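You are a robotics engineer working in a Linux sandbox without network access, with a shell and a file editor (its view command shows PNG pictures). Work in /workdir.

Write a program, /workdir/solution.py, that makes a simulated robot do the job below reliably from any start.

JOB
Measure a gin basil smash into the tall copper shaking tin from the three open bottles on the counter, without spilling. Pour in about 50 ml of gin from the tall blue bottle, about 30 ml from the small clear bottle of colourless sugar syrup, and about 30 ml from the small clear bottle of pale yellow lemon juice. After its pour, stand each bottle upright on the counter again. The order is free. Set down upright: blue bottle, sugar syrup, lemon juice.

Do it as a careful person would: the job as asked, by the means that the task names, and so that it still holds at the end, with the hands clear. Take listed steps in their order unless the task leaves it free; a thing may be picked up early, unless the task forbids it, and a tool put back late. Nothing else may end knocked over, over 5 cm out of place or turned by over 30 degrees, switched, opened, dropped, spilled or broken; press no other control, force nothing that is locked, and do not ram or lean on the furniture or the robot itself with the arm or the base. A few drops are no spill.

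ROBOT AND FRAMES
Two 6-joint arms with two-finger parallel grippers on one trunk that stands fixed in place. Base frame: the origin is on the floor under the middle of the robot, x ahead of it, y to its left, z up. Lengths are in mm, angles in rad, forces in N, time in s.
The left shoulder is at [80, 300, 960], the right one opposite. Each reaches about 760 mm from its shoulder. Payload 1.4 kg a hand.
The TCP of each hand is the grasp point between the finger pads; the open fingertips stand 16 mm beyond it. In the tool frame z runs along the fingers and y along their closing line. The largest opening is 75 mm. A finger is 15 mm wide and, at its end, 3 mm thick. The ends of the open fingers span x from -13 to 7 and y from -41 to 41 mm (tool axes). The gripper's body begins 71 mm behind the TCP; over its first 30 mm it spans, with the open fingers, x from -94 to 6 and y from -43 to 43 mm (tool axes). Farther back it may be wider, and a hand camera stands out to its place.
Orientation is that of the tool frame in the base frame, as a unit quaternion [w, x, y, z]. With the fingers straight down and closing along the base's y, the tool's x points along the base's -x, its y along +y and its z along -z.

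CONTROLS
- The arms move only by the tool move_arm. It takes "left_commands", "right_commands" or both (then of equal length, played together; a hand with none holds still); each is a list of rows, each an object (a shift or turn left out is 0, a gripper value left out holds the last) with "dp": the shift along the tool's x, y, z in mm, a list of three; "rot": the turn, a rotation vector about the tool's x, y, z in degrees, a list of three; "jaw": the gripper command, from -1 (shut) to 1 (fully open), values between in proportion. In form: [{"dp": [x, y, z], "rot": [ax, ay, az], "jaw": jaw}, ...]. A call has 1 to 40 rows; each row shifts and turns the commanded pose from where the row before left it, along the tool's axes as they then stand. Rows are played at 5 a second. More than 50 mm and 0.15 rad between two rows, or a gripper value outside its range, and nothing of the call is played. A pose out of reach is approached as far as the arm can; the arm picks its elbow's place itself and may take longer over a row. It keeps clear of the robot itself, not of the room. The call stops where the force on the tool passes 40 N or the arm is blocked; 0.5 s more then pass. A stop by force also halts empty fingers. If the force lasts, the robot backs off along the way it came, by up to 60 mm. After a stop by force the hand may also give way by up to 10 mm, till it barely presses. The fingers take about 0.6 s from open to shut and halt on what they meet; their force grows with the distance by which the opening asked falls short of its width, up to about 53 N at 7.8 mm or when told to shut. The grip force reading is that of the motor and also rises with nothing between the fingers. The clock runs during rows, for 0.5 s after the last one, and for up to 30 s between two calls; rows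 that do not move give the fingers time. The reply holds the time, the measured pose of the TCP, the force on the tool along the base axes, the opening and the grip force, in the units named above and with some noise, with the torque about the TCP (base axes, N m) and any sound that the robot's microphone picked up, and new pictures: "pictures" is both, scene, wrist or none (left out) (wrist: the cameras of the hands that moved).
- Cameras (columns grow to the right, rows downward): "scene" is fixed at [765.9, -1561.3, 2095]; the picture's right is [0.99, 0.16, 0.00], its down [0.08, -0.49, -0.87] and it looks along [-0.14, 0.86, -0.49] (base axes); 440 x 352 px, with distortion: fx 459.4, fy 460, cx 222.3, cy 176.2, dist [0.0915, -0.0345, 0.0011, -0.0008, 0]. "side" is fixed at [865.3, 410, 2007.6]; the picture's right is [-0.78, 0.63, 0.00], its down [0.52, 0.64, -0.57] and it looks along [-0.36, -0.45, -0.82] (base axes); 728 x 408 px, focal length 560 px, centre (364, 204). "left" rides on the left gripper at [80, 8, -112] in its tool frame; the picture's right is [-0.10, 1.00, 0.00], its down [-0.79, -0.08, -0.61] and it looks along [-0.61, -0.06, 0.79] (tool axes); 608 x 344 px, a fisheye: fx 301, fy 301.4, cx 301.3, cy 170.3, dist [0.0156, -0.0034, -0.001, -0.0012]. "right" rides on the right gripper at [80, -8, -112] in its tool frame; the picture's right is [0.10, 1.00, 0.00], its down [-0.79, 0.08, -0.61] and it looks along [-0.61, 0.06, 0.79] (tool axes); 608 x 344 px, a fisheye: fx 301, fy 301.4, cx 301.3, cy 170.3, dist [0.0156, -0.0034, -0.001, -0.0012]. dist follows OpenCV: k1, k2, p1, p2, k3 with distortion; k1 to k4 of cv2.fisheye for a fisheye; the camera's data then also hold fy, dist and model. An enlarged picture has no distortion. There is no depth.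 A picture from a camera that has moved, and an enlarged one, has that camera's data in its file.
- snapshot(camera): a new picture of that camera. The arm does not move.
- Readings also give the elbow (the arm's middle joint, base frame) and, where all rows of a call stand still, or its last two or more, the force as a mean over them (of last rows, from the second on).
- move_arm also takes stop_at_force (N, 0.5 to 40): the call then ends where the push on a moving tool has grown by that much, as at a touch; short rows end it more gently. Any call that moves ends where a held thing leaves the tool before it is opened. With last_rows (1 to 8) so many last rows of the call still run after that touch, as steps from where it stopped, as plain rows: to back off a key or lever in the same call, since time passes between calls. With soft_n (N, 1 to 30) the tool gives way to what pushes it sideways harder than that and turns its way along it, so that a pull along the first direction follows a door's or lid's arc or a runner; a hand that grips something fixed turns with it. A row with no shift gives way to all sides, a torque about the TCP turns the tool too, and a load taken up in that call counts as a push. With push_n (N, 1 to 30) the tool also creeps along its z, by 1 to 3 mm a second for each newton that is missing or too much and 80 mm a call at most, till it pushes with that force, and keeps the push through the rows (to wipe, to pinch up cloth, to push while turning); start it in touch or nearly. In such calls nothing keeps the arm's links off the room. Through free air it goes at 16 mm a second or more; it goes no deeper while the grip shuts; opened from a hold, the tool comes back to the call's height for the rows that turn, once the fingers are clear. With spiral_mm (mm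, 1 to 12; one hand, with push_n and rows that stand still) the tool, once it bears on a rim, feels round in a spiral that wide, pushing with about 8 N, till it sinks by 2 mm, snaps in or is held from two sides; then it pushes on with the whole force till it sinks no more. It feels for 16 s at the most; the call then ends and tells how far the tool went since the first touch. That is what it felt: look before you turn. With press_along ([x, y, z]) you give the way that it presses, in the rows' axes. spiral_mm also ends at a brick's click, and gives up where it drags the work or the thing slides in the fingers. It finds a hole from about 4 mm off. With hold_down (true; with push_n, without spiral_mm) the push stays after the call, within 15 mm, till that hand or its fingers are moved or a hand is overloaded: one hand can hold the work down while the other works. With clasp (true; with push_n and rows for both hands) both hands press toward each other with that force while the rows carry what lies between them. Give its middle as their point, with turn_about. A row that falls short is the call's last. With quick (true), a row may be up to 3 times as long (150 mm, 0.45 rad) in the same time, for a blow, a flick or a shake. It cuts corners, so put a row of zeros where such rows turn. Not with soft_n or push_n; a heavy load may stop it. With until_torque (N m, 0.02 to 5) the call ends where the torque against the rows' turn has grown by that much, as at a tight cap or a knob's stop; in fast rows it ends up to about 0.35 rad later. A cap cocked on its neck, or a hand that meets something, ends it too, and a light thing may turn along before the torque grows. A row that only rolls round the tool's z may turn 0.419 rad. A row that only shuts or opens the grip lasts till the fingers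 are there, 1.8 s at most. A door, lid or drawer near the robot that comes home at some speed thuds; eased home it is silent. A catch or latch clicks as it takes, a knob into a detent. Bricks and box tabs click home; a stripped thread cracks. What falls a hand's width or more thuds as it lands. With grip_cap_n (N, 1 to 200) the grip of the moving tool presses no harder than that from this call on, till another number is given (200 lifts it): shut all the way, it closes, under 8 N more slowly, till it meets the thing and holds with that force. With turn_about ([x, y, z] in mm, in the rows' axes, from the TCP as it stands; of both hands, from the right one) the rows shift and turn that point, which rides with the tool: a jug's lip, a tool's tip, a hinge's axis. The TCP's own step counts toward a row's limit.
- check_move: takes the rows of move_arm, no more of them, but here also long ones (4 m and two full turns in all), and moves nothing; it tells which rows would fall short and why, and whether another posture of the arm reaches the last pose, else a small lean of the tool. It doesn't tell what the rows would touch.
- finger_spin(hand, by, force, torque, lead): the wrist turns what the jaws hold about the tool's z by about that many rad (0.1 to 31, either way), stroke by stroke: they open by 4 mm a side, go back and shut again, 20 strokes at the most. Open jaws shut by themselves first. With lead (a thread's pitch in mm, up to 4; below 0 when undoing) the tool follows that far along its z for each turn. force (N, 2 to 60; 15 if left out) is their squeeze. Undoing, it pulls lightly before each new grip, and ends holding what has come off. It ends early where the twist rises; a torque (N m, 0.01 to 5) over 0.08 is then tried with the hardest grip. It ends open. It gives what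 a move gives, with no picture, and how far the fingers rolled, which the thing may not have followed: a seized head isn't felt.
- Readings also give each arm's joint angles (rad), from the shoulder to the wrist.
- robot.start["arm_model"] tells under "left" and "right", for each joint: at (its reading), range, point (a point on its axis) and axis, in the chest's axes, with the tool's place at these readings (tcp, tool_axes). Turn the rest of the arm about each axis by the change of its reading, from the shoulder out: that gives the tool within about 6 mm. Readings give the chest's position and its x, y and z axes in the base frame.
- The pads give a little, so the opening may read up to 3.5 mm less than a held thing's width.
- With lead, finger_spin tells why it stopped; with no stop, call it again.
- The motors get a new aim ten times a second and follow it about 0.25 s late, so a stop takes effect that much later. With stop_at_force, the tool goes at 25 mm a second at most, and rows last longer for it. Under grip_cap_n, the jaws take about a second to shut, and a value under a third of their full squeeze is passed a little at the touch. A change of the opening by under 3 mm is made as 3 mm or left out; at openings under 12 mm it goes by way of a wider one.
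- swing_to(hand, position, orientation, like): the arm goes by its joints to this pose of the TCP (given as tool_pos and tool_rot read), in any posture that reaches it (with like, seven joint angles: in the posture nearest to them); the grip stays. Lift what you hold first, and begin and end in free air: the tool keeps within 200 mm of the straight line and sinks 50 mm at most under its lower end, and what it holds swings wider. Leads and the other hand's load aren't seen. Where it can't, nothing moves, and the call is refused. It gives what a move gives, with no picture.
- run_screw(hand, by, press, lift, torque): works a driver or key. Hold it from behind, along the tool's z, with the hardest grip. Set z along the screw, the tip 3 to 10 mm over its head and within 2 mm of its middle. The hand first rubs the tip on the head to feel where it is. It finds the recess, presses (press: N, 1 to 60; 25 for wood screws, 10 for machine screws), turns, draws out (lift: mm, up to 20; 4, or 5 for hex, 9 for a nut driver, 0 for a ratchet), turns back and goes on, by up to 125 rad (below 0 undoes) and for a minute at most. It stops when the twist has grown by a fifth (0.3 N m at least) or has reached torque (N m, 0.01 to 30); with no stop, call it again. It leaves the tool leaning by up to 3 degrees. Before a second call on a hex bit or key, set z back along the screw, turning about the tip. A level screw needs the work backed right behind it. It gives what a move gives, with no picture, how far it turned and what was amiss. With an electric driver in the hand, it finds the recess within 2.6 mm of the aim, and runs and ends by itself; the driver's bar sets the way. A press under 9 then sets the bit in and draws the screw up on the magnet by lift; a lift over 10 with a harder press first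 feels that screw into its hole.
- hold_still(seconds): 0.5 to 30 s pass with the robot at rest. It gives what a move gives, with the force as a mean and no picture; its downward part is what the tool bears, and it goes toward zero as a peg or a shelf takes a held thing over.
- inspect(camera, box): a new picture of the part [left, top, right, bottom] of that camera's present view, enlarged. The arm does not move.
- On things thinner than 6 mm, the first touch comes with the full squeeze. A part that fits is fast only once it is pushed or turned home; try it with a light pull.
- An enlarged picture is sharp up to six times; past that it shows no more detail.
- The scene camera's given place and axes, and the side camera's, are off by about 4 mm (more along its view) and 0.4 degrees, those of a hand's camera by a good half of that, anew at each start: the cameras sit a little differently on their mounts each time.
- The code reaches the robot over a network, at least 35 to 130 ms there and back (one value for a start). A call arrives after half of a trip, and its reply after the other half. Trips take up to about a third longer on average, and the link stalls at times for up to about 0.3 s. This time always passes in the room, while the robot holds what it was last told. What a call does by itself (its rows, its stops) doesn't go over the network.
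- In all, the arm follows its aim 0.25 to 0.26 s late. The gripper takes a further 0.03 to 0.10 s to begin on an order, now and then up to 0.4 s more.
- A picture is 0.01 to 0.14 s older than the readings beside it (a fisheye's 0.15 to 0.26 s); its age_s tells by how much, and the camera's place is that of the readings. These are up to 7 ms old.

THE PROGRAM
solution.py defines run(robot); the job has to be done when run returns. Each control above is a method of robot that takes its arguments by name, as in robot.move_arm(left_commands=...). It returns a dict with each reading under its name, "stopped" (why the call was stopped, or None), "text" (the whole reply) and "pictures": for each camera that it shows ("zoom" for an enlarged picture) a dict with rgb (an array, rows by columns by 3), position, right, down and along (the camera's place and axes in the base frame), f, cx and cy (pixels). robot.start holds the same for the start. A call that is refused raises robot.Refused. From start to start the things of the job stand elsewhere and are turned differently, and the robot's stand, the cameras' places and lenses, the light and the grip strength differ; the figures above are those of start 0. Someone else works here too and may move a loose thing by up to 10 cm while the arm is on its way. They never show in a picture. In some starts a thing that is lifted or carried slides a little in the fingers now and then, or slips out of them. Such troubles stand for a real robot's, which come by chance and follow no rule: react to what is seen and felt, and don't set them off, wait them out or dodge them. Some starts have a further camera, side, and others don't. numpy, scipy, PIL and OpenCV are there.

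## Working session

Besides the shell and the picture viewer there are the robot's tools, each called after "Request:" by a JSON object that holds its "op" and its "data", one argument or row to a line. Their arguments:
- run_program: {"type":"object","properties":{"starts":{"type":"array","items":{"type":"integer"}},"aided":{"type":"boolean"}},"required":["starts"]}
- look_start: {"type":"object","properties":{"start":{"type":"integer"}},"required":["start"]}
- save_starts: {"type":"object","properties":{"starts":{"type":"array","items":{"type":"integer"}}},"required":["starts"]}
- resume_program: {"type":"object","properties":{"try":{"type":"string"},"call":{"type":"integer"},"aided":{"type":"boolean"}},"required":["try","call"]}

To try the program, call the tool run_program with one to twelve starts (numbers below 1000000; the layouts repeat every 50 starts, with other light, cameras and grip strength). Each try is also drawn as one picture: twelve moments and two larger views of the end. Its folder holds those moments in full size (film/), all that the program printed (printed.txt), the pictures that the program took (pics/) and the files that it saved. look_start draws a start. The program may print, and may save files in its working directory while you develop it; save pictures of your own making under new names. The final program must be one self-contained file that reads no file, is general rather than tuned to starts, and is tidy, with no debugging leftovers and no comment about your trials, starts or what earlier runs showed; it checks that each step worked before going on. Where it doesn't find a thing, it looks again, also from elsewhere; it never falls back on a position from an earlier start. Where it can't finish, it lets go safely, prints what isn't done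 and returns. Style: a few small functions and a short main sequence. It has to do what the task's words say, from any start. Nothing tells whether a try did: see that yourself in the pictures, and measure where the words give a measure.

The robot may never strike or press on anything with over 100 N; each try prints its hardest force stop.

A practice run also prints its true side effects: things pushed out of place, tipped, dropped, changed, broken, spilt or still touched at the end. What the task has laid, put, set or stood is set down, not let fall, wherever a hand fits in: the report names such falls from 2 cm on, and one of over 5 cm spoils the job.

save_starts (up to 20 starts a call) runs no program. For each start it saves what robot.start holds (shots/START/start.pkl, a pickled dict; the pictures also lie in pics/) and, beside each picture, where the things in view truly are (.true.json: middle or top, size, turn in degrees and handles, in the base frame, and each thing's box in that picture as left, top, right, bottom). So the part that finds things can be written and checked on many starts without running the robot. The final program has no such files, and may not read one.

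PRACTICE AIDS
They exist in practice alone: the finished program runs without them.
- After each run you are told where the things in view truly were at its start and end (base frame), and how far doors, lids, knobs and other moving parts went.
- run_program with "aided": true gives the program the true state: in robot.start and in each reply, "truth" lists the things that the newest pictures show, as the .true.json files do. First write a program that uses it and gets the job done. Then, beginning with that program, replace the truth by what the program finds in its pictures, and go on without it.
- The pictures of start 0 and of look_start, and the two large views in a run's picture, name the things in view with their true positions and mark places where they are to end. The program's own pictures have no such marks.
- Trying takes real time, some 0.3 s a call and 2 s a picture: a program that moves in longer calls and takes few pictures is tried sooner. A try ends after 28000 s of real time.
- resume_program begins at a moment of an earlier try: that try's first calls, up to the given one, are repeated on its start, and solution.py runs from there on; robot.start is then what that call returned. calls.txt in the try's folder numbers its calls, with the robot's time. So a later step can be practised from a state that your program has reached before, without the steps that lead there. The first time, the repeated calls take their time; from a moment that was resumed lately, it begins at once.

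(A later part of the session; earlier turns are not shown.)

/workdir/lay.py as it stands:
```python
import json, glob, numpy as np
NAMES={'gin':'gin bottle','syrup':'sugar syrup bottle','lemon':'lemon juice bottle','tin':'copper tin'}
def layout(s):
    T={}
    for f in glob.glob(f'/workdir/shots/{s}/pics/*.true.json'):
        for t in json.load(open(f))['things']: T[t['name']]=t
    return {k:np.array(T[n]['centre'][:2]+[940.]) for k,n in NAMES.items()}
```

```bash
cd /workdir/src; cat g_hand.py h_steps.py x_dev.py
```

```text
# ---------------------------------------------------------------- moving a hand

class Hand:
    """One arm. It is told true joint angles; its commands allow for the readings' errors, for sag and for friction."""

    def __init__(self, robot, side, belief):
        self.robot, self.side, self.belief, self.reply = robot, side, belief, robot.start
        self.lens = carried(robot.start["pictures"][side], inv(self.reading()))
        self.held, self.grip, self.load = None, None, 0.0       # the bottle, its frame in the tool frame, and the mass borne
        self.resume()

    def reading(self):
        w, x, y, z = self.reply[self.side + "_tool_rot"]
        return pose(self.reply[self.side + "_tool_pos"], Rotation.from_quat([x, y, z, w]).as_rotvec())

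    def angles(self):
        return joints_for(self.side, self.reading())

    def measured(self):
        return tool_at(self.side, self.angles() + self.belief[self.side])

    def goal(self):
        return tool_at(self.side, self.aim + self.belief[self.side])

    def holds(self):
        return self.held is not None and abs(self.reply[self.side + "_finger_gap"] + 4 - 2 * SHAPE[self.held][2, 0]) < 7

    def resume(self):
        """Take the pose at which the arm has come to rest as its aim."""
        self.aim, self.trim, self.command = self.angles(), np.zeros(6), self.reading()
        self.load *= self.holds()
        with contextlib.suppress(self.robot.Refused):
            self.swing_to(self.aim)

    def check(self):
        note(self.reply)  # dev
        why = self.reply["stopped"] or ("out of reach" in self.reply["text"] and "the arm fell short")
        if why:
            self.reply = self.robot.hold_still(seconds=1)
            self.resume()
            raise Trouble(why)

    def swing_to(self, aim):
        command = tool_at(self.side, aim - self.load * sag(self.side, aim))
        self.reply = self.robot.swing_to(hand=self.side, position=command[:3, 3].tolist(), like=self.reply[self.side + "_joint angles"],
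                                         orientation=np.roll(Rotation.from_matrix(command[:3, :3]).as_quat(), 1).tolist())
        self.aim, self.trim, self.command = aim, np.zeros(6), command

    def swing(self, T):
        """Go to a pose nearby, by the joints."""
        q = joints_for(self.side, T)
        try:
            self.swing_to(q - self.belief[self.side])
        except self.robot.Refused:
            note(dict(text='', stopped='swing refused'))  # dev
            self.follow(paced(self.side, [self.aim + self.belief[self.side], q]))
        self.check()

    def play(self, commands, jaw=None):
        poses = np.concatenate([[self.command], commands])
        poses = np.concatenate([poses[:1], *(between(A, B, int(1.02 * s) + 1) for A, B, s in zip(poses, commands, strides(poses)))])
        rows = [{"dp": step[:3, 3].tolist(), "rot": np.degrees(turn_of(step)).tolist()} for step in inv(poses[:-1]) @ poses[1:]]
        if jaw is not None:
            rows[0]["jaw"] = jaw
        if len(rows) > 40 and self.held: print('   LONG', len(rows), len(commands))  # dev
        for first in range(0, len(rows), 40):
            self.reply = self.robot.move_arm(**{self.side + "_commands": rows[first:first + 40]})
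            self.check()
        self.command = commands[-1]

    def follow(self, q, loads=None, trim=0.0):
        """One row for each set of joint angles and its load, while the trim changes evenly to its new value."""
        loads = np.full(len(q), self.load) if loads is None else loads
        aims = q - self.belief[self.side]
        trims = np.linspace(self.trim, trim + np.zeros(6), len(q) + 1)[1:]
        self.aim, self.load, self.trim = aims[-1], loads[-1], trims[-1]
        self.play(tool_at(self.side, np.clip(aims - loads[:, None] * sag(self.side, aims) + trims, LOW - 0.05, HIGH + 0.05)))

    def go(self, T, rows, trim=0.0):
        """Move in a straight line."""
        self.follow(joints_for(self.side, between(self.goal(), T, rows)), trim=trim)

    def settle(self):
        """Press on against the joints' friction till the tool is at its goal."""
        for _ in range(3):
            if norm((self.measured() - self.goal())[:3, 3]) > 1.5:
                self.go(self.goal(), 2, np.clip(self.trim + self.aim - self.angles(), -0.06, 0.06))

    def set_jaw(self, jaw):
        self.play(np.array([self.command] * 4), jaw)

    def travel(self, end, lower=False):
        """Move round the things to a pose, in one call. A gripped bottle is first lifted, and with lower it is set down at the end."""
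        side, start, mass = self.side, self.goal(), MASS.get(self.held, 0.0)
        rise, descent = np.zeros((2, 0, 6))
        if mass > self.load:
            rise = joints_for(side, between(start, pose(70 * UP - 24 * heading(bearing(start[:3, 2]))) @ start, 10))
        if lower:
            descent = joints_for(side, between(pose(45 * UP) @ end, end, 12))
            end = pose(45 * UP) @ end
        stops = plan_route(side, rise[-1] if len(rise) else self.aim + self.belief[side], joints_for(side, end), balls_round(self.held, self.grip),
                           without(self.belief.places(), self.held), GRIPS[self.held or "syrup"][0])
        route = paced(side, stops, 40 - len(rise) - len(descent) if mass else 80)
        shares = np.r_[np.linspace(0, 1, len(rise) + 1)[1:], np.ones(len(route)), np.linspace(1, 0, len(descent) + 1)[1:]]
        self.follow(np.concatenate([rise, route, descent]), mass * shares)

    def look(self, points=None, wait=0.5):
        """A picture from this hand's camera, in the tool frame; it is enlarged to any points given in that frame."""
        self.reply = self.robot.hold_still(seconds=wait)
        if points is None:
            reply = self.robot.snapshot(camera=self.side)
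        else:
            reply = self.robot.inspect(camera=self.side, box=box_in(self.lens, points))
        note(reply)  # dev
        picture = reply["pictures"][self.side if points is None else "zoom"]
        return dict(carried(picture, inv(self.reading())), side=self.side, angles=self.angles())


# ---------------------------------------------------------------- picking and placing

def look_at(hand, name, doubt, edges=outline):
    """Find a standing bottle exactly, whose place is known to about doubt."""
    place = hand.belief.places()[name]
    picture = hand.look(box_round(inv(hand.measured()) @ pose(place), 35 + doubt, -25, SHAPE[name][-1, 1] + 10 if edges is outline else 140))
    hand.belief.set_places({name: place}, doubt)
    seen = hand.belief.sight(picture, [name], 0.28, edges)
    keep('stand' if edges is outline else 'near', picture, name=name, place=place, found=hand.belief.places()[name], dq=hand.belief[hand.side])  # dev
    print('  look', name, hand.side, hand.belief[name] - place[:2], 'err', hand.belief[name] - true_places().get(name, place)[:2], np.degrees(hand.belief[hand.side]))  # dev
    if not seen:
        raise Trouble(f"the {name} is not standing where it was")
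    return hand.belief.places()[name]


def grasp(hand, name, yaw, grip):
    hand.travel(standing(hand.belief.places()[name] - 125 * heading(yaw), yaw, LOOKING))
    hand.go(standing(look_at(hand, name, 12) - 45 * heading(yaw), yaw, grip), 5)
    hand.settle()
    hand.go(standing(look_at(hand, name, 6, close_outline), yaw, grip), 5, hand.trim)
    hand.settle()
    hand.held, hand.grip = name, grip
    hand.set_jaw(-1)
    print('  gap', hand.reply[hand.side + '_finger_gap'])  # dev
    if not hand.holds():
        raise Trouble("the fingers closed on nothing")


def let_go(hand):
    """Open the fingers and draw back from what they held."""
    hand.set_jaw(1)
    hand.held, hand.grip = None, None
    back = -heading(bearing(hand.goal()[:3, 2]))
    hand.go(pose(60 * back) @ hand.goal(), 5)
    hand.go(pose(65 * back + 15 * UP) @ hand.goal(), 4)


def stand_down(hand, waiting, twist=0.0):
    name = hand.held
    spot, yaw = choose_spot(hand.side, name, hand.belief.places(), hand.grip, waiting, twist)
    print(' put', name, spot[:2] - hand.belief[name], 'yaw %.2f' % yaw)  # dev
    hand.belief.set_places({name: spot}, 5)
    hand.travel(standing(spot, yaw, hand.grip), lower=True)
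    let_go(hand)
    look_at(hand, name, 8)


def rest(hand):
    if norm((hand.goal() - lookouts(hand.side)[-1])[:3, 3]) > 70:
        hand.travel(lookouts(hand.side)[-1])


# ---------------------------------------------------------------- pouring

SLUGGISH = 60.0                      # with so many ml above the lip, half of them come out in one tip
HEAD_START = {"gin": -1.5, "syrup": 1.5, "lemon": 1.2}       # degrees added to the first tilt, for the give of the wrist


def retained(name, tilts):
    """How many ml stay in a bottle at these tilts."""
    shape, (bore, floor) = SHAPE[name], BORE[name]
    heights = np.arange(floor, shape[-1, 1])
    r = np.interp(heights, *shape.T[::-1]) - shape[2, 0] + bore
    c = np.clip((r[-1] - (shape[-1, 1] - heights) / np.tan(tilts)[:, None]) / r, -1, 1)
    return (r ** 2 * (np.arccos(c) - c * np.sqrt(1 - c ** 2))).sum(axis=1) / 1000


def tilt_for(name, volume, amount):
    """The tilt at which one tip pours about that amount from a bottle that holds volume."""
    tilts = np.radians(np.arange(105, 60, -0.5))
    excess = (amount + np.sqrt(amount ** 2 + 4 * amount * SLUGGISH)) / 2
    return np.interp(volume - excess, retained(name, tilts), tilts)


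class Dose:
    """The measuring of one liquid, in short tips; each tip teaches how far the next has to go."""

    def __init__(self, name):
        self.name, self.grips, self.twist = name, 0, 0.0
        self.full, self.volume, self.doubted = None, None, np.inf
        self.tilt, self.offset = None, np.radians(HEAD_START[name])

    def missing(self):
        return DOSE[self.name] - (0 if self.full is None else self.full - self.volume)

    def done(self):
        return self.missing() < 0.06 * DOSE[self.name]

    def due(self):
        return not self.done() and self.grips < 10

    def portion(self):
        return 0.55 * self.missing() + 1.5

    def next_tilt(self):
        self.tilt = tilt_for(self.name, self.volume, self.portion()) + self.offset
        return self.tilt

    def accept(self, volume):
        """Take in a reading; a surprising one only counts once a new grip has given it again."""
        if self.full is None:
            likely = volume > DOSE[self.name] + 30
        else:
            likely = -5 < self.volume - volume < (5 if self.tilt is None else self.portion() + 13)
        if not likely and abs(volume - self.doubted) > 5:
            print('  DOUBT', self.name, self.volume, volume)  # dev
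            self.doubted = volume
            return False
        if self.tilt is not None:
            print('  TIP', self.name, 'vol %.1f over %.2f offset %.2f got %.1f' % (self.volume, np.degrees(self.tilt - tilt_for(self.name, self.volume, 0)), np.degrees(self.offset), self.volume - volume))  # dev
            self.offset = np.clip(self.tilt - tilt_for(self.name, self.volume, max(self.volume - volume, 0.3)), -0.1, 0.12)
        self.full, self.volume, self.tilt, self.doubted = self.full or volume, volume, None, np.inf
        return True


def tip(hand, way, ready, tilt):
    """Tip the bottle over the tin for a moment, and bring it upright again."""
    back = np.array([1, 0.75, 0.54, 0.36, 0.22, 0.11, 0.04, 0, 0, 0, 0, 0, 0, 0.15, 0.45, 0.8])
    arc = pose(vec(0, 0, 8 * back)) @ tilted(hand.held, hand.grip, *way, tilt - 0.35 * back)
    below = pose(-30 * UP) @ ready
    hand.swing(ready)
    LOG.append(dict(tag='tip', name=hand.held, tilt=tilt, way=way, side=hand.side, offsets=hand.belief[hand.side], tin=hand.belief['tin'], true=dict(TRUE)))  # dev
    hand.follow(joints_for(hand.side, np.concatenate([between(ready, arc[0], 11), arc[1:], between(arc[-1], below, 12), between(below, ready, 2)])))


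def pour(hand, dose, tin_seen):
    """Tip the gripped bottle till the dose is out, or till it has to be gripped anew."""
    _, way, ready = plan_pour(hand.side, dose.name, hand.belief.places(), hand.grip)
    print('  lip', way[0] - hand.belief.places()['tin'], np.degrees(way[2] - way[1]).round(), 'tin err', hand.belief['tin'] - true_places().get('tin', UP)[:2])  # dev
    highest = slid(hand.grip) + 10
    hand.travel(ready)
    for tips in range(10):
        volume = gauge(hand, ready, fresh=not tips)
        if volume == 0:
            volume = gauge(hand, ready)
        dose.twist = 0.55 if volume == 0 else 0.0
        if not (volume and dose.accept(volume)) or dose.done() or slid(hand.grip) > highest:
            return
        watch_tin(hand.robot, tin_seen)
        tip(hand, way, ready, dose.next_tilt())


def due(doses):
    return [name for name, dose in doses.items() if dose.due()]


def serve(hands, doses, tin_seen):
    """Take the bottle that is best taken next, pour from it if that can be done from there, and stand it down again."""
    places = hands["left"].belief.places()
    prospects = {name: prospect(name, places) for name in due(doses)}
    name = max(prospects, key=lambda name: prospects[name][0] + 5 * (name == "gin"))
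    (merit, side, grip), dose = prospects[name], doses[name]
    room, yaw = plan_reach(side, name, places, grip, dose.twist)
    dose.grips += 1
    print('serve', name, side, round(merit), round(slid(grip)), 't', hands[side].reply['t'], 'yaw %.2f' % yaw)  # dev
    if room < MARGIN:
        raise Trouble(f"no hand gets at the {name}")
    rest(hands["left" if side == "right" else "right"])
    grasp(hands[side], name, yaw, grip)
    if merit > -25:
        pour(hands[side], dose, tin_seen)
    stand_down(hands[side], due(doses), dose.twist)


def withdraw(hand):
    """Stand down what the hand holds, and go clear of everything."""
    if hand.holds() and hand.load:
        stand_down(hand, [])
    elif min(norm(hand.measured()[:2, 3] - hand.belief[name]) for name in DOSE) < 80:
        let_go(hand)
    rest(hand)


def run(robot):
    note(robot.start)  # dev
    belief = Belief()
    hands = {side: Hand(robot, side, belief) for side in SHOULDER}
    doses = {name: Dose(name) for name in DOSE}
    for attempt in range(8):
        try:
            tin_seen = survey(robot, hands, belief, shift=[0, -40, -20][attempt % 3])
            while due(doses):
                serve(hands, doses, tin_seen)
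        except Trouble as trouble:
            print("Trouble:", trouble)
        finally:  # dev
            print(' cpu', time.process_time())  # dev
            dump()  # dev
        for hand in hands.values():
            with contextlib.suppress(Trouble):
                withdraw(hand)
        if not due(doses):
            break
    for dose in doses.values():
        print(f"{dose.name}: {DOSE[dose.name] - dose.missing():.0f} of {DOSE[dose.name]:.0f} ml poured", "" if dose.done() else "- not done")


import pickle, time
np.set_printoptions(precision=1, suppress=True, linewidth=200)
NAMES={'gin':'gin bottle','syrup':'sugar syrup bottle','lemon':'lemon juice bottle','tin':'copper tin'}
TRUE = {}
LOG = []
def note(r):
    if r.get('t', 0) > 1300: raise SystemError('dev time cap')
    if r.get('stopped'): print('   note', r.get('t'), r['stopped'])
    extra = [l for l in r['text'].split('\n') if any(w in l for w in ('sound', 'thud', 'heard', 'short'))]
    if extra: print('   note', r.get('t'), extra)
    for t in r.get('truth', []):
        for k, n in NAMES.items():
            if t['name'] == n:
                TRUE[k] = t
def true_places():
    return {k: np.array(t['centre'][:2] + [940.0]) for k, t in TRUE.items()}
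def keep(tag, picture, **more):
    if picture is not None:
        LOG.append(dict(tag=tag, pic=picture, true=dict(TRUE), **more))
def dump():
    pickle.dump(LOG, open('log.pkl', 'wb'))
_out = open('dev.txt', 'w')
_print = print
def print(*a, **k):
    _print(*a, **k, file=_out, flush=True)
    if a and isinstance(a[0], str) and not a[0].startswith((' ', 'serve', '\n')): _print(*a, **k)
```

```bash
cd /workdir/src; cat g_level.py
```

```text
# ---------------------------------------------------------------- reading a held bottle

LEVELS = np.arange(6, 115, 0.2)


def wall(picture, radius, heights, up=UP):
    """The log colours on rings round a bottle's near side, square to up; the picture is given in the bottle's frame."""
    ring = circle(radius, 0, bearing(picture["position"]) + np.linspace(-1.2, 1.2, 72))
    points = ring + (heights[:, None, None] - (ring @ up / up[2])[:, None]) * UP
    return cv2.remap(np.log(picture["rgb"].astype(np.float32) + 25), project(picture, points).astype(np.float32), None, cv2.INTER_LINEAR)


def level_scores(picture, name, up=UP):
    """How clearly a picture shows an edge of the liquid at each level."""
    step = np.gradient(cv2.GaussianBlur(wall(picture, BORE[name][0], LEVELS, up), (0, 0), 0.7, sigmaY=2), axis=0)
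    if name == "lemon":
        step = step @ np.float32([[0.2, 1.5], [0.2, 1.5], [0.2, -3]])
    along = norm(cv2.blur(step, (15, 1)), axis=2)
    return ((along / np.sqrt(cv2.blur((step ** 2).sum(axis=2), (15, 21)) + 2e-5)) ** 3).mean(axis=1)


def slid(grip):
    """The height on a bottle at which the fingers hold it."""
    return inv(grip)[2, 3]


def foot_shows(picture, name):
    """Whether the gin bottle's blue begins at its foot, or the floor of the liquid is plain; the picture is given in the bottle's frame."""
    blue = wall(picture, SHAPE[name][0, 0], np.array([-2, -1.2, 1.2, 2])) @ [-1, 0, 1]
    floor = level_scores(picture, name)[np.abs(LEVELS - BORE[name][1]) < 1.3].max()
    print('    foot %.2f %.1f' % (np.median(blue[2:] - blue[:2]), floor), end='')  # dev
    return np.median(blue[2:] - blue[:2]) > 0.12 or floor > (1.5 if name == "gin" else 0.6)


def fit_held(pictures, name, grip, fresh):
    """The held bottle's frame in the tool frame, and whether its foot shows; if that has slid out of view, its sides tell how far."""
    def posed(x):
        return nudge(grip @ pose(slid(grip) * UP), x, [3, 2.5, 4] if fresh else [0.8, 0.5, 4], [1 if fresh else 0.3, 2.5, 0]) @ grip @ pose(-2 * UP)
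    def sides(name, eye):
        return flanks(SHAPE[name], eye, np.arange(1, SHAPE[name][-1, 1], 2))
    maps, slides = np.mean([edge_maps(picture, 8) for picture in pictures], axis=0), np.arange(0, 90, 2)
    x, _, weight = fit(maps, pictures[0]["f"] / 125, lambda x: trace(pictures[0], name, posed(x), close_outline), 6)
    lower = posed(inv(np.eye(6) + weight) @ weight @ x) @ pose(vec(0, 0, -slides))
    scores = edge_values(widen(maps, 2), trace(pictures[0], name, lower, sides)).sum(axis=1) - 0.05 * slides
    print('    gain %.1f at %d' % (scores.max() - scores[0], slides[scores.argmax()]), end='')  # dev
    if scores.max() > scores[0] + 7:
        return lower[scores.argmax()], False
    seen = any([foot_shows(carried(picture, inv(lower[0])), name) for picture in pictures])
    return lower[0 if seen else 5], seen


def gauge(hand, upright, fresh=False):
    """The ml in the held bottle; 0 if its level is hidden, and None if it has slid too far to tell."""
    name, pictures, ups = hand.held, [], []
    truths = []  # dev
    for T in gauging(upright):
        hand.swing(T)
        pictures.append(hand.look(box_round(GRIPS[name][0], 34, -20, 130), wait=2))
        ups.append(hand.measured()[2, :3])
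        truths.append(dict(TRUE.get(name, {}), tool=hand.measured()))  # dev
    before = hand.grip  # dev
    hand.grip, seen = fit_held(pictures, name, hand.grip, fresh)
    scores = np.array([sum(level_scores(carried(picture, inv(hand.grip)), name, up @ hand.grip[:3, :3] + [0, lean, 0]) for picture, up in zip(pictures, ups))
                       for lean in np.linspace(-0.06, 0.06, 7)]).max(axis=0) * (LEVELS > 16)
    level = LEVELS[scores.argmax()]
    LOG.append(dict(tag='level', name=name, side=hand.side, pictures=pictures, ups=ups, grip=hand.grip, before=before, fresh=fresh, level=level, t=hand.reply['t'], truths=truths))  # dev
    print('\n  level %.1f score %.2f/%.2f seen %d' % (level, scores.max() / 2, scores[np.abs(LEVELS - level) > 3].max() / 2, seen), inv(hand.grip)[:3, 3], np.degrees(turn_of(inv(GRIPS[name][0]) @ hand.grip)), [round(float(SHAPE[name][-1, 1] / 2 - (inv(t['tool'] @ hand.grip) @ (t['centre'] + [1]))[2]), 1) for t in truths if 'centre' in t])  # dev
    plain = scores.max() > 1.7 * scores[np.abs(LEVELS - level) > 3].max()
    return plain * np.pi * BORE[name][0] ** 2 * (level - BORE[name][1]) / 1000 if seen else None
```

```bash
cd /workdir/src; cat d_cam.py e_fit.py f_belief.py
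```

```text
# ---------------------------------------------------------------- seeing

def view_of(picture):
    """A picture's camera pose: x to the picture's right, y down, z along the view."""
    T = pose(picture["position"])
    T[:3, :3] = np.column_stack([picture["right"], picture["down"], picture["along"]])
    return T


def project(picture, points):
    """Pixels of points in the frame that the picture's camera is given in."""
    p = (points - picture["position"]) @ view_of(picture)[:3, :3]
    off = np.maximum(np.hypot(p[..., 0], p[..., 1]), 1e-6)
    r = np.arctan2(off, p[..., 2]) if picture.get("model") == "fisheye" else off / np.maximum(p[..., 2], 1)
    k1, k2 = picture.get("dist", [0, 0])[:2]
    r = r * np.polyval([k2, k1, 1], np.minimum(r, 1.2) ** 2)
    return p[..., :2] * (picture["f"] * r / off)[..., None] + [picture["cx"], picture["cy"]]


def carried(picture, T):
    """The picture with its camera moved by T."""
    T = T @ view_of(picture)
    return dict(picture, right=T[:3, 0], down=T[:3, 1], along=T[:3, 2], position=T[:3, 3])


def box_in(picture, points):
    """The part of a picture that holds the points."""
    pixels, size = project(picture, points), picture["rgb"].shape[1::-1]
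    low, high = np.clip(pixels.min(axis=0), 0, size).astype(int), np.clip(pixels.max(axis=0), 0, size).astype(int)
    if min(high - low) < 10:
        raise Trouble("the place is out of the camera's view")
    return low.tolist() + high.tolist()


def box_round(T, radius, low, high):
    return carry(T, vec(*combinations([-radius, radius], [-radius, radius], [low, (low + high) / 2, high])))


def circle(radius, height, angles):
    return vec(radius * np.cos(angles), radius * np.sin(angles), height)


def arc(ring, eye, middle, count, width=1.0):
    """Points and directions along a ring (radius, height), round an angle from the side that faces each eye (n x 3)."""
    angles = bearing(eye)[:, None] + middle + np.linspace(-width, width, count)
    return np.array([circle(*ring, angles), heading(angles + np.pi / 2)])


def flanks(shape, eye, heights):
    """Points and directions on the two sides of a round shape's outline, as each eye (n x 3) sees it."""
    h = np.tile(heights, 2)
    r, slope = np.interp(h, *shape.T[::-1]), (np.interp(h + 2, *shape.T[::-1]) - np.interp(h - 2, *shape.T[::-1])) / 4
    grazing = np.arccos(np.clip((r + slope * (eye[:, 2:] - h)) / norm(eye[:, :2], axis=1)[:, None], -1, 1))
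    angles = bearing(eye)[:, None] + np.repeat([1, -1], len(heights)) * grazing
    return np.array([circle(r, h, angles), circle(slope, 1, angles)])


def outline(name, eye):
    """The edges of a whole thing."""
    shape = SHAPE[name]
    return np.concatenate([flanks(shape, eye, np.linspace(8, shape[-1, 1] - 4, 20)), arc(shape[0], eye, 0, 8),
                           arc(shape[-1], eye, np.pi * (eye[:, 2:] > shape[-1, 1]), 6, 0.7), arc(BORE.get(name, shape[-1]), eye, 0, 8)], axis=2)


def close_outline(name, eye):
    """The edges of a bottle's lower part, from close by: its base and sides, and the floor and sides of its liquid."""
    shape, floor = SHAPE[name], BORE[name]
    return np.concatenate([arc(shape[0], eye, 0, 32, 1.2), flanks(shape, eye, np.r_[2, 2.5, 3, np.linspace(8, 120, 24)]), arc(floor, eye, 0, 32, 1.2),
                           flanks(shape - [shape[2, 0] - floor[0], 0], eye, np.linspace(10, 48, 16))], axis=2)


def edge_maps(picture, length):
    """How clearly each pixel lies on a straight edge of that length, for each of 16 directions."""
    image = np.log(picture["rgb"].astype(np.float32) + 25) @ np.float32([[0.33, 0.5, 0.25], [0.33, -0.5, 0.25], [0.33, 0, -0.5]])
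    image = cv2.GaussianBlur(image, (0, 0), 0.5 + length / 14)
    gx, gy = cv2.Sobel(image, -1, 1, 0), cv2.Sobel(image, -1, 0, 1)
    power = cv2.transform(gx ** 2 + gy ** 2, np.ones((1, 3)))
    scale = np.sqrt(cv2.GaussianBlur(power, (0, 0), 1.5) + 2 * np.median(power) + 1e-4)[..., None]
    gx, gy = gx / scale, gy / scale
    u, v = np.meshgrid(*[np.arange(-int(2 * length), int(2 * length) + 1)] * 2)
    maps = []
    for a in np.arange(16) * np.pi / 16:
        c, s = float(np.cos(a)), float(np.sin(a))
        kernel = np.exp(-((u * c + v * s) / length) ** 2 / 2 - (v * c - u * s) ** 2)
        maps.append(np.sqrt(cv2.transform(cv2.filter2D(gy * c - gx * s, -1, kernel / kernel.sum()) ** 2, np.ones((1, 3)))))
    return np.array(maps)


def widen(maps, reach):
    """The maps with each edge spread over reach pixels, less what any direction would score there."""
    disc = cv2.getStructuringElement(cv2.MORPH_ELLIPSE, (2 * int(reach) + 1,) * 2)
    maps = np.array([cv2.dilate(m, disc) for m in maps])
    maps -= np.sort(maps[::2], axis=0)[3:5].mean(axis=0)
    maps[:, [0, -1]] = maps[:, :, [0, -1]] = 0
    return maps


def trace(picture, name, T, edges=outline):
    """The column, row and direction in a picture of points on the edges of a thing at the poses T."""
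    points, directions = edges(name, carry(inv(T), np.array([picture["position"]]))[:, 0])
    pixels = project(picture, carry(T, points))
    return np.dstack([pixels, bearing(project(picture, carry(T, points + directions)) - pixels)])


def edge_values(maps, marks):
    u, v, turn = np.moveaxis(np.rint(marks * np.float32([1, 1, len(maps) / np.pi])).astype(np.int32), -1, 0)
    return maps[turn % len(maps), np.clip(v, 0, maps.shape[1] - 1), np.clip(u, 0, maps.shape[2] - 1)]


def fit(maps, zoom, draw, size):
    """Search for the errors x, in standard deviations, at which the edges that draw(x) gives fit the maps best.
    Gives x, how well they fit, and the weight (inverse covariance) of what the picture says about x."""
    def linear(x, basis):
        marks = draw(x + 0.01 * np.r_[np.zeros((1, size)), basis])
        slopes = marks[1:] - marks[0]
        slopes[..., 2] = np.sin(slopes[..., 2])
        return np.float32(marks[0]), np.float32(100 * slopes), 100 * dot(slopes, heading(marks[0, :, 2] + np.pi / 2)) / zoom
    across = linear(np.zeros(size), np.eye(size))[2]
    powers, basis = np.linalg.eigh(across @ across.T / across.shape[1])
    basis, rng = basis.T[powers > 0.002], np.random.default_rng(0)
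    tries = np.r_[np.zeros((1, len(basis))), rng.normal(0, 1.2, (20000, len(basis)))]
    for reach in (2.5, 1.6, 1.0, 0.7, 0.45, 0.3, 0.15, 0.07, 0.03):
        marks, slopes, across = linear(tries[0] @ basis, basis)
        values = edge_values(widen(maps, reach * zoom), marks + np.tensordot(np.float32(tries - tries[0]), slopes, 1))
        unlikely = 0.003 * dot(tries, tries) + 0.05 * np.maximum(norm(tries, axis=1) - np.sqrt(len(basis)) - 1.5, 0) ** 2
        order = np.argsort(unlikely - values.mean(axis=1))[:int(20 + 100 * reach)]
        spread = inv(across @ across.T / across.shape[1] / (0.4 * reach + 0.03) ** 2 + 3 * np.eye(len(basis)))
        tries = np.r_[tries[order], tries[rng.choice(order, 3000)] + rng.multivariate_normal(np.zeros(len(basis)), spread, 3000)]
    shown = basis.T @ across * np.clip(values[order[0]] / 0.4, 0, 1) / (0.2 + 0.2 / zoom)
    return tries[0] @ basis, values[order[0]].mean(), shown @ shown.T / shown.shape[1]


def nudge(T, x, shift, turn):
    """The motions that shift along and turn about the axes of T, by x times these mm and degrees."""
    return T @ pose(x[..., :3] * shift, np.radians(x[..., 3:6] * turn)) @ inv(T)


def zoom_at(picture, place):
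    """Pixels to the mm at a place."""
    return picture["f"] / norm(place + 80 * UP - picture["position"])


# ---------------------------------------------------------------- knowing where things are

def reading_errors():
    """The covariance of an arm's joint errors: some degrees each, but they all but cancel at fingertips that point down."""
    T, points, axes = arm_at("left", np.radians([0, 5, 87, 88, 90, 0]))
    levers = np.cross(axes, T[:3, 3] - points)
    return inv(np.diag(np.radians([2.5, 4.0, 4.0, 4.0, 2.2, 2.5]) ** -2) + levers @ levers.T / 4.0 ** 2)


class Belief:
    """A Kalman filter over the errors of the arms' joint readings and the places of the things."""

    PARTS = {"left": np.arange(6), "right": np.arange(6, 12), **{name: np.arange(2) + 12 + 2 * k for k, name in enumerate(SHAPE)}}

    def __init__(self):
        self.mean = np.zeros(20)
        self.spread = block_diag(reading_errors(), reading_errors(), np.zeros((8, 8)))

    def __getitem__(self, part):
        return self.mean[self.PARTS[part]]

    def places(self):
        return {name: np.r_[self[name], COUNTER] for name in SHAPE}

    def set_places(self, places, doubt, shared=0.0):
        """Start afresh with these things; each place is off by about doubt, and all together by shared."""
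        part = np.concatenate([self.PARTS[name] for name in places])
        self.mean[part] = np.concatenate([place[:2] for place in places.values()])
        self.spread[part] = self.spread[:, part] = 0
        self.spread[np.ix_(part, part)] = doubt ** 2 * np.eye(len(part)) + shared ** 2 * np.tile(np.eye(2), (len(places),) * 2)

    def placed(self, picture):
        """A hand's picture, given in its tool frame, in the base frame."""
        return carried(picture, tool_at(picture["side"], picture["angles"] + self[picture["side"]]))

    def sight(self, picture, names, least, edges=outline):
        """Learn from a hand's picture of standing things; tells whether they were seen."""
        powers, axes = np.linalg.eigh(self.spread)
        root = axes * np.sqrt(np.maximum(powers, 0))
        def draw(x):
            states = self.mean + x[:, 6:] @ root.T
            tool = tool_at(picture["side"], picture["angles"] + states[:, self.PARTS[picture["side"]]]) @ nudge(view_of(picture), x, 2.5, 0.3)
            return np.hstack([trace(picture, name, inv(tool) @ pose(vec(*states[:, self.PARTS[name]].T, COUNTER)), edges) for name in names])
        zoom = zoom_at(self.placed(picture), self.places()[names[0]])
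        x, score, weight = fit(edge_maps(picture, np.clip(3.5 * zoom, 3, 9)), zoom, draw, 26)
        self.last = score, norm(x)  # dev
        print('   sight', picture['side'], names, '%.2f |x| %.1f' % self.last)  # dev
        if score > least:
            left = inv(np.eye(26) + weight)
            self.mean, self.spread = self.mean + root @ (left @ weight @ x)[6:], root @ left[6:, 6:] @ root.T
        return score > least
```

```bash
cd /workdir/src; cat f_find.py
```

```text
# ---------------------------------------------------------------- finding the things

GRID = vec(*combinations(np.arange(330, 860, 4), np.arange(-420, 420, 4)), COUNTER)       # where the things may stand
ZONE = vec(*combinations([360, 830], [-400, 400], [COUNTER, COUNTER + 240]))
TINTED = {"gin": (0, 281), "tin": (30, 175), "lemon": (0, 55)}      # the heights between which a thing has its colour


def tints(picture):
    """How much each pixel has the colour of the gin bottle, of copper and of lemon juice."""
    colour = cv2.GaussianBlur(np.log(picture["rgb"].astype(np.float32) + 10), (0, 0), 1)
    red, yellow = [c - np.median(c) for c in np.moveaxis(-np.diff(colour, axis=2), 2, 0)]
    tint = {"gin": -red, "tin": red - np.abs(yellow - 0.6 * red) / 2, "lemon": np.minimum(yellow - 1.5 * np.abs(red), 1.2 - yellow)}
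    return {name: np.clip(t / 0.3 - 0.2, 0, 1) for name, t in tint.items()}


def tint_score(picture, name, pixels):
    """How well the thing's colour fills these outlines, and no more; where gin or tin hide it, half counts."""
    tint, heights = tints(picture), outline(name, np.array([[1000, 0, 1000]]))[0, 0, :, 2]
    pixels = pixels[:, (heights >= TINTED[name][0]) & (heights <= TINTED[name][1])].astype(np.float32)
    centre = pixels.mean(axis=1, keepdims=True)
    def mean(image, scale):
        return cv2.remap(image, centre + scale * (pixels - centre), None, cv2.INTER_NEAREST).mean(axis=1)
    filled = np.maximum(tint[name], np.maximum(tint["gin"], tint["tin"]) / 2)
    return (mean(filled, 0.45) + mean(filled, 0.85)) / 2 - mean(tint[name], 1.3)


def covered(picture, places):
    """The pixels that the things at places fill."""
    mask = np.zeros(picture["rgb"].shape[:2], np.uint8)
    for name, place in places.items():
        rings = [circle(r + 5, h, np.linspace(0, 6, 22)) + place for r, h in SHAPE[name]]
        for pair in zip(rings, rings[1:]):
            cv2.fillConvexPoly(mask, cv2.convexHull(project(picture, np.concatenate(pair)).astype(np.int32)), 1)
    return mask > 0


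def evidence(picture, name, known, grid=GRID):
    """For each place of the grid, how well a picture shows the thing there, apart from the known things."""
    marks = trace(picture, name, pose(grid))
    score = edge_values(np.where(covered(picture, known), 0.15, widen(edge_maps(picture, 3), 1)), marks).mean(axis=1)
    return score + (tint_score(picture, name, marks[..., :2]) * (0.5 if name == "lemon" else 0.8) if name in TINTED else 0)


def overview(robot, camera):
    return robot.inspect(camera=camera, box=box_in(robot.start["pictures"][camera], ZONE))["pictures"]["zoom"]


def best_place(name, scores, least):
    """The place of the grid that scores highest, if it stands out."""
    best = scores.argmax()
    print('  find', name, round(float(scores[best]), 2), round(float(scores[norm(GRID - GRID[best], axis=1) > 40].max()), 2))  # dev
    if scores[best] < least or scores[norm(GRID - GRID[best], axis=1) > 40].max() > 0.96 * scores[best]:
        raise Trouble(f"the {name} was not found")
    return GRID[best]


def aligned(picture, known, shift, turn):
    """The picture with its camera moved so that it shows the known things at their places."""
    def motion(x):
        return nudge(view_of(picture), x, shift, turn)
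    def draw(x):
        return np.hstack([trace(picture, name, inv(motion(x)) @ pose(place)) for name, place in known.items()])
    x, score, _ = fit(edge_maps(picture, 3), zoom_at(picture, known["tin"]), draw, 6)
    print('   aligned %.2f' % score, x)  # dev
    return dict(carried(picture, motion(x)), score=score)


def locate(fixed, carried_views):
    """Find gin and tin by their colour in the scene camera, align the other views by them, and find the clear bottles in all."""
    known = {name: best_place(name, evidence(fixed[0], name, {}), 0.7) for name in ("gin", "tin")}
    views = [aligned(view, known, 7, 0.6) for view in fixed] + [aligned(view, known, 12, 2.5) for view in carried_views]
    for name in ("lemon", "syrup"):
        scores = [np.float32(evidence(view, name, known)).reshape(len(set(GRID[:, 1])), -1) for view in views if view["score"] > 0.2]
        total = np.mean([cv2.dilate(s, cv2.getStructuringElement(cv2.MORPH_ELLIPSE, (5, 5))) + 0.1 * s for s in scores], axis=0).ravel()
        known[name] = best_place(name, total * np.all([norm(GRID - place, axis=1) > 60 for place in known.values()], axis=0), 0.2)
    return known


def survey(robot, hands, belief, shift):
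    """Look at the counter with all cameras, to learn the things' places and the arms' errors; gives the tin's place in the scene camera."""
    pictures = []
    for hand in hands.values():
        hand.set_jaw(-1)
        for T in lookouts(hand.side, shift):
            hand.follow(paced(hand.side, [hand.aim + belief[hand.side], joints_for(hand.side, T)]))
            pictures.append(hand.look())
        hand.set_jaw(1)
    fixed = [overview(robot, camera) for camera in ("scene", "side") if camera in robot.start["pictures"]]
    keep('survey', fixed, pictures=pictures)  # dev
    places = locate(fixed, map(belief.placed, pictures))
    belief.set_places(places, 4, 12)
    if {picture["side"] for picture in pictures if belief.sight(picture, list(places), 0.18)} != set(hands):
        raise Trouble("a hand's camera did not see the things")
    print('  errors', {k: (v - true_places().get(k, v))[:2] for k, v in belief.places().items()}, np.degrees(belief.mean[:12]))  # dev
    return places["tin"]


def watch_tin(robot, place):
    """Make sure that the tin is still where the scene camera saw it."""
    grid = GRID[norm(GRID - place, axis=1) < 125]
    scores = evidence(overview(robot, "scene"), "tin", {}, grid)
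    print('   tin %.2f %.2f' % (scores.max(), scores[norm(grid - place, axis=1) < 7].max()))  # dev
    if scores.max() > max(scores[norm(grid - place, axis=1) < 7].max() + 0.2, 0.85):
        raise Trouble("the tin has been moved")
```

```bash
cd /workdir; ls; cat dev.sh mk.sh; cat t_plan.py t21.py; ls runs | tail -30; nproc
```

```text
__pycache__
cal.pkl
dev.py
dev.sh
ev.pkl
fake.py
grid.py
lay.py
lib.py
mk.sh
mont.py
pics
reg.pkl
runs
shots
show.py
sol_dev.py
solution.py
src
src_v1
start0
t1.py
t10.py
t11.py
t12.py
t13.pkl
t13.py
t14.py
t15.pkl
t15.py
t16.py
t17.pkl
t17.py
t18.py
t19.py
t19.txt
t2.py
t20.py
t21.py
t22.py
t23.pkl
t23.py
t24.py
t3.py
t4.py
t5.py
t6.py
t7.py
t8.py
t9.py
t_plan.py
tab.py
tips.py
tt.py
v
cd /workdir; sh mk.sh a_geo b_plan d_cam e_fit f_belief f_find g_hand g_level h_steps x_dev
cd /workdir/src; cat $(for n in "$@"; do echo $n.py; done) > ../solution.py
from lib import *
exec(src('a_geo','b_plan'))
from lay import *
import time
from multiprocessing import Pool
def one(s):
    P=layout(s); o=f'{s:2d} '; waiting=list(DOSE); t=time.time()
    for step in range(6):
        if not waiting: break
        c={n:prospect(n,P) for n in waiting}; n=max(c,key=lambda n:c[n][0]+5*(n=='gin')); m,side,grip=c[n]
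        k=[i for i,g in enumerate(GRIPS[n]) if g is grip][0]
        r,yaw=plan_reach(side,n,P,grip); rp,(lip,y,tw),rd=plan_pour(side,n,P,grip)
        o+=f'| {n[0].upper()}{side[0]}{k} r{r:.0f} '
        if m>-25 and rp>MARGIN:
            waiting.remove(n); o+=f'p{rp:.0f} h{lip[2]-1115:.0f} w{np.degrees(tw-y):.0f} a{-(lip-P["tin"])@heading(y):.0f} '
        else: o+='RELAY '
        spot,yaw=choose_spot(side,n,P,grip,waiting,0)
        if norm(spot-P[n])>1: o+=f'>{spot[0]:.0f},{spot[1]:.0f} '
        P[n]=spot
    return o+(' FAIL' if waiting else '')+f' {time.time()-t:.0f}s'
with Pool(2) as p: print('\n'.join(p.map(one,range(40))))
from lib import *
exec(src('a_geo','b_plan'))
for n,L in logs(sys.argv[1]):
    o={}
    for e in L:
        if e['tag']=='level':
            d=[np.array(t['centre'])-(t['tool']@e['grip']@[0,0,SHAPE[e['name']][-1,1]/2,1])[:3] for t in e['truths'] if 'centre' in t]
            if d: o.setdefault((e['side'],e['name']),[]).append(np.mean(d,axis=0))
        if e['tag']=='near':
            o.setdefault((e['pic']['side'],'pick'),[]).append(np.array(e['true'][e['name']]['centre'][:2]+[940])-e['found']); o[(e['pic']['side'],'dq')]=[np.degrees(e['dq'])]
        if e['tag']=='tip': o.setdefault(('','tin'),[]).append(np.array(e['true']['tin']['centre'][:2])-e['tin'])
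    print(n[9:],' '.join('%s%s %s'%(k[0][:1].upper(),k[1][:3],np.median(v,axis=0).round(1 if k[1]=='dq' else 0).astype(float if k[1]=='dq' else int)) for k,v in sorted(o.items())).replace('  ',' ').replace('  ',' ').replace('[ ','['))
037_start28
037_start3
038_start5
038_start9
039_start1
039_start10
039_start11
039_start12
039_start13
039_start14
039_start2
039_start3
039_start4
039_start6
039_start7
039_start8
040_start10
040_start13
040_start15
040_start16
040_start17
040_start18
040_start19
040_start20
040_start21
040_start22
040_start23
040_start24
041_start23
042_start21
2
```

```bash
cd /workdir; ls runs/040_start23; cat runs/040_start23/dev.txt | head -120; cat runs/040_start23/printed.txt | head -40
```

```text
calls.txt
dev.txt
film
film.png
log.pkl
pics
printed.txt
solution.py
  find gin 0.93 0.7
  find tin 1.16 0.79
   aligned 0.45 [ 0.3  0.3 -0.3  0.2 -0.2  0.5]
   aligned 0.59 [ 1.5  0.4 -0.3  0.1  0.8 -0.3]
   aligned 0.21 [-0.7  0.6 -1.   0.   0.3  0.3]
   aligned 0.33 [-0.4  0.6 -1.7 -0.4  0.7  0.3]
   aligned 0.37 [ 0.2  0.4 -0.5  0.6  0.4 -0.5]
   aligned 0.34 [0.6 0.1 0.2 0.4 0.7 0.3]
  find lemon 0.57 0.38
  find syrup 0.33 0.18
   sight left ['gin', 'tin', 'lemon', 'syrup'] 0.22 |x| 1.7
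   sight left ['gin', 'tin', 'lemon', 'syrup'] 0.26 |x| 2.3
   sight right ['gin', 'tin', 'lemon', 'syrup'] 0.29 |x| 1.2
   sight right ['gin', 'tin', 'lemon', 'syrup'] 0.31 |x| 1.6
  errors {'gin': array([-2.3,  1.7]), 'syrup': array([-6.5, -1.3]), 'lemon': array([-5.1, -1.6]), 'tin': array([-6.4, -1.9])} [ 0.4 -0.4 -0.3 -0.1  1.2 -0.5  0.3 -0.3  0.   1.6  1.2 -0.4]
serve gin right 18 57 t 26.1 yaw 0.62
   sight right ['gin'] 0.49 |x| 1.5
  look gin right [1.3 3.6] err [-1.   5.3] [ 0.3 -0.3  0.2  1.4  1.1 -0.4]
   sight right ['gin'] 0.54 |x| 2.5
  look gin right [-2.9 -2.4] err [-3.9  2.9] [ 0.2 -0.1  0.   1.4  1.1 -0.6]
  gap 59.8
  lip [ -5.7  15.  220. ] -90.0 tin err [-6.  -1.7]
    gain 0.0 at 0    foot 0.14 5.0    foot 0.20 6.1
  level 97.6 score 2.13/0.67 seen 1 [-2.2 -1.3 58.5] [0.4 0.6 0. ] [4.3, 5.4]
   tin 1.18 1.18
    gain 0.0 at 0    foot 0.15 5.2    foot 0.20 5.9
  level 98.4 score 1.95/0.68 seen 1 [-2.5 -1.3 58.5] [0.4 1.  0. ] [4.2, 5.8]
  TIP gin vol 246.1 over 0.20 offset -1.50 got -2.2
   tin 1.18 1.18
    gain 0.0 at 0    foot 0.30 5.2    foot 0.14 6.7
  level 96.0 score 3.40/1.37 seen 1 [-2.7 -1.3 61.1] [0.3 0.7 0. ] [3.5, 4.8]
  TIP gin vol 248.3 over 1.82 offset 0.07 got 6.7
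   tin 1.19 1.19
    gain 0.0 at 0    foot 0.23 5.1    foot 0.16 6.7
  level 90.6 score 6.03/0.95 seen 1 [-2.9 -1.3 60.9] [0.3 0.6 0. ] [3.7, 4.5]
  TIP gin vol 241.6 over 2.75 offset 1.14 got 15.0
   tin 1.18 1.18
    gain 0.0 at 0    foot 0.34 4.1    foot 0.16 6.8
  level 83.8 score 5.86/0.73 seen 1 [-3.1 -1.3 63.4] [0.2 0.5 0. ] [3.7, 5.0]
  TIP gin vol 226.7 over 2.90 offset 1.64 got 18.8
   tin 1.18 1.18
    gain 0.0 at 0    foot 0.34 4.3    foot 0.14 6.9
  level 81.6 score 6.21/0.67 seen 1 [-3.3 -1.2 63.8] [0.1 0.5 0. ] [3.1, 4.9]
  TIP gin vol 207.8 over 2.38 offset 1.61 got 6.1
   tin 1.18 1.18
    gain 0.0 at 0    foot 0.05 1.9    foot 0.24 3.8
  level 81.0 score 6.50/0.90 seen 1 [-3.2 -1.5 70.8] [0.1 0.7 0. ] [3.5, 5.4]
  TIP gin vol 201.7 over 2.28 offset 1.72 got 1.7
 put gin [ 46.9 -18.9] yaw 0.55
   sight right ['gin'] 0.49 |x| 2.5
  look gin right [2.3 3.2] err [0.3 1.2] [ 0.1 -0.1  0.1  1.3  1.1 -0.8]
serve gin right 18 57 t 242.7 yaw 0.55
   sight right ['gin'] 0.44 |x| 1.0
  look gin right [-3.5  0.6] err [-3.2  1.8] [ 0.1 -0.1  0.1  1.3  1.1 -0.9]
   sight right ['gin'] 0.57 |x| 1.6
  look gin right [-1.5 -1.1] err [-4.7  0.7] [ 0.1 -0.   0.1  1.3  1.1 -1. ]
  gap 60.5
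  lip [ -5.7  15.  220. ] -90.0 tin err [-6.  -1.9]
   note 266.3 stopped in row 17 (right hand): the held thing left the tool; the commanded pose is now the measured one
Trouble: stopped in row 17 (right hand): the held thing left the tool; the commanded pose is now the measured one
 cpu 93.185852704
   note 298.2 ['heard: crash']
  find gin 0.57 0.46
Trouble: the gin was not found
 cpu 95.279861003
  find gin 0.57 0.46
Trouble: the gin was not found
 cpu 97.310588106
  find gin 0.58 0.44
Trouble: the gin was not found
 cpu 99.135983747
  find gin 0.57 0.46
Trouble: the gin was not found
 cpu 101.169972844
  find gin 0.58 0.45
Trouble: the gin was not found
 cpu 102.987764056
  find gin 0.57 0.45
Trouble: the gin was not found
 cpu 104.753368629
  find gin 0.57 0.44
Trouble: the gin was not found
 cpu 106.852038934
gin: 46 of 50 ml poured - not done
syrup: 0 of 30 ml poured - not done
lemon: 0 of 30 ml poured - not done

  level 97.6 score 2.13/0.67 seen 1 [-2.2 -1.3 58.5] [0.4 0.6 0. ] [4.3, 5.4]

  level 98.4 score 1.95/0.68 seen 1 [-2.5 -1.3 58.5] [0.4 1.  0. ] [4.2, 5.8]

  level 96.0 score 3.40/1.37 seen 1 [-2.7 -1.3 61.1] [0.3 0.7 0. ] [3.5, 4.8]

  level 90.6 score 6.03/0.95 seen 1 [-2.9 -1.3 60.9] [0.3 0.6 0. ] [3.7, 4.5]

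  level 83.8 score 5.86/0.73 seen 1 [-3.1 -1.3 63.4] [0.2 0.5 0. ] [3.7, 5.0]

  level 81.6 score 6.21/0.67 seen 1 [-3.3 -1.2 63.8] [0.1 0.5 0. ] [3.1, 4.9]

  level 81.0 score 6.50/0.90 seen 1 [-3.2 -1.5 70.8] [0.1 0.7 0. ] [3.5, 5.4]
Trouble: stopped in row 17 (right hand): the held thing left the tool; the commanded pose is now the measured one
Trouble: the gin was not found
Trouble: the gin was not found
Trouble: the gin was not found
Trouble: the gin was not found
Trouble: the gin was not found
Trouble: the gin was not found
Trouble: the gin was not found
gin: 46 of 50 ml poured - not done
syrup: 0 of 30 ml poured - not done
lemon: 0 of 30 ml poured - not done
```

```bash
cd /workdir; grep -n "" runs/040_start23/calls.txt | sed -n 110,140p | cut -c1-260; ls runs/041_start23 runs/042_start21; cat runs/041_start23/printed.txt | cut -c1-400 | head -40
```

```text
110:110 260.2 s move_arm
111:111 262.3 s move_arm
112:112 266.3 s move_arm
113:113 267.9 s hold_still
114:114 268.6 s swing_to
115:115 275.5 s move_arm
116:116 277.3 s move_arm
117:117 280.4 s move_arm
118:118 281.5 s hold_still
119:119 281.5 s snapshot
120:120 284.1 s move_arm
121:121 285.2 s hold_still
122:122 285.3 s snapshot
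123:123 287.1 s move_arm
124:124 288.4 s move_arm
125:125 291.5 s move_arm
126:126 292.6 s hold_still
127:127 292.7 s snapshot
128:128 295.3 s move_arm
129:129 296.4 s hold_still
130:130 296.4 s snapshot
131:131 298.2 s move_arm
132:132 298.3 s inspect
133:133 298.4 s inspect
134:134 302.0 s move_arm
135:135 304.4 s move_arm
136:136 305.5 s hold_still
137:137 305.6 s snapshot
138:138 308.2 s move_arm
139:139 309.2 s hold_still
140:140 309.3 s snapshot
runs/041_start23:
calls.txt
film
film.png
pics
printed.txt
solution.py

runs/042_start21:
calls.txt
film
film.png
pics
printed.txt
solution.py
t: 266.3
left_tool_pos: [286.2, 360.5, 1106.8]
left_tool_rot: [0.419, 0.264, 0.859, -0.127]
left_contact_force: [-0.9, -0.1, 0.2]
left_moment: [0.07, 0.01, 0.04]
left_finger_gap: 74.9
left_grasp_force: 0.0
left_joint angles: [-0.702, -0.347, 0.0, 1.726, 1.429, 0.71, -1.143]
left_elbow: [7.0, 255.2, 1207.8]
right_tool_pos: [431.9, 3.3, 1190.7]
right_tool_rot: [0.598, -0.15, 0.77, 0.162]
right_contact_force: [-0.8, -3.4, 0.3]
right_moment: [0.09, -0.11, 0.08]
right_finger_gap: 25.9
right_grasp_force: 53.1
right_joint angles: [0.778, -0.009, 0.0, 1.557, 0.269, 1.885, 0.148]
right_elbow: [72.0, -287.9, 1224.1]
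right joints allow a turn about the tool's z of: [1.92, -2.094]
chest position: [0.1, 0.2, 960.1]
chest axes: [[1.0, 0.0, 0.0], [0.0, 1.0, 0.0], [0.0, 0.0, 1.0]]
stopped in row 17 (right hand): the held thing left the tool; the commanded pose is now the measured one
267.9 25.9 52.2 [432.3, 2.9, 1190.3] [0.3, -0.6, 0.2]
[{'name': 'gin bottle', 'centre': [434.0, 2.0, 1081.0], 'size': [65.0, 65.0, 281.0], 'yaw': -132.0, 'tilt': 2, 'foot_top_z': [940.0, 1223.0]}]
[{'name': 'gin bottle', 'centre': [434.0, 2.0, 1081.0], 'size': [65.0, 65.0, 281.0], 'yaw': -132.0, 'tilt': 2, 'foot_top_z': [940.0, 1223.0]}]
269.6 25.9 52.7 [432.3, 2.9, 1190.3] [-0.4, 0.2, 1.1]
[{'name': 'gin bottle', 'centre': [434.0, 2.0, 1081.0], 'size': [65.0, 65.0, 281.0], 'yaw': -132.0, 'tilt': 2, 'foot_top_z': [940.0, 1223.0]}]
[{'name': 'gin bottle', 'centre': [434.0, 2.0, 1081.0], 'size': [65.0, 65.0, 281.0], 'yaw': -132.0, 'tilt': 2, 'foot_top_z': [940.0, 1223.0]}]
```

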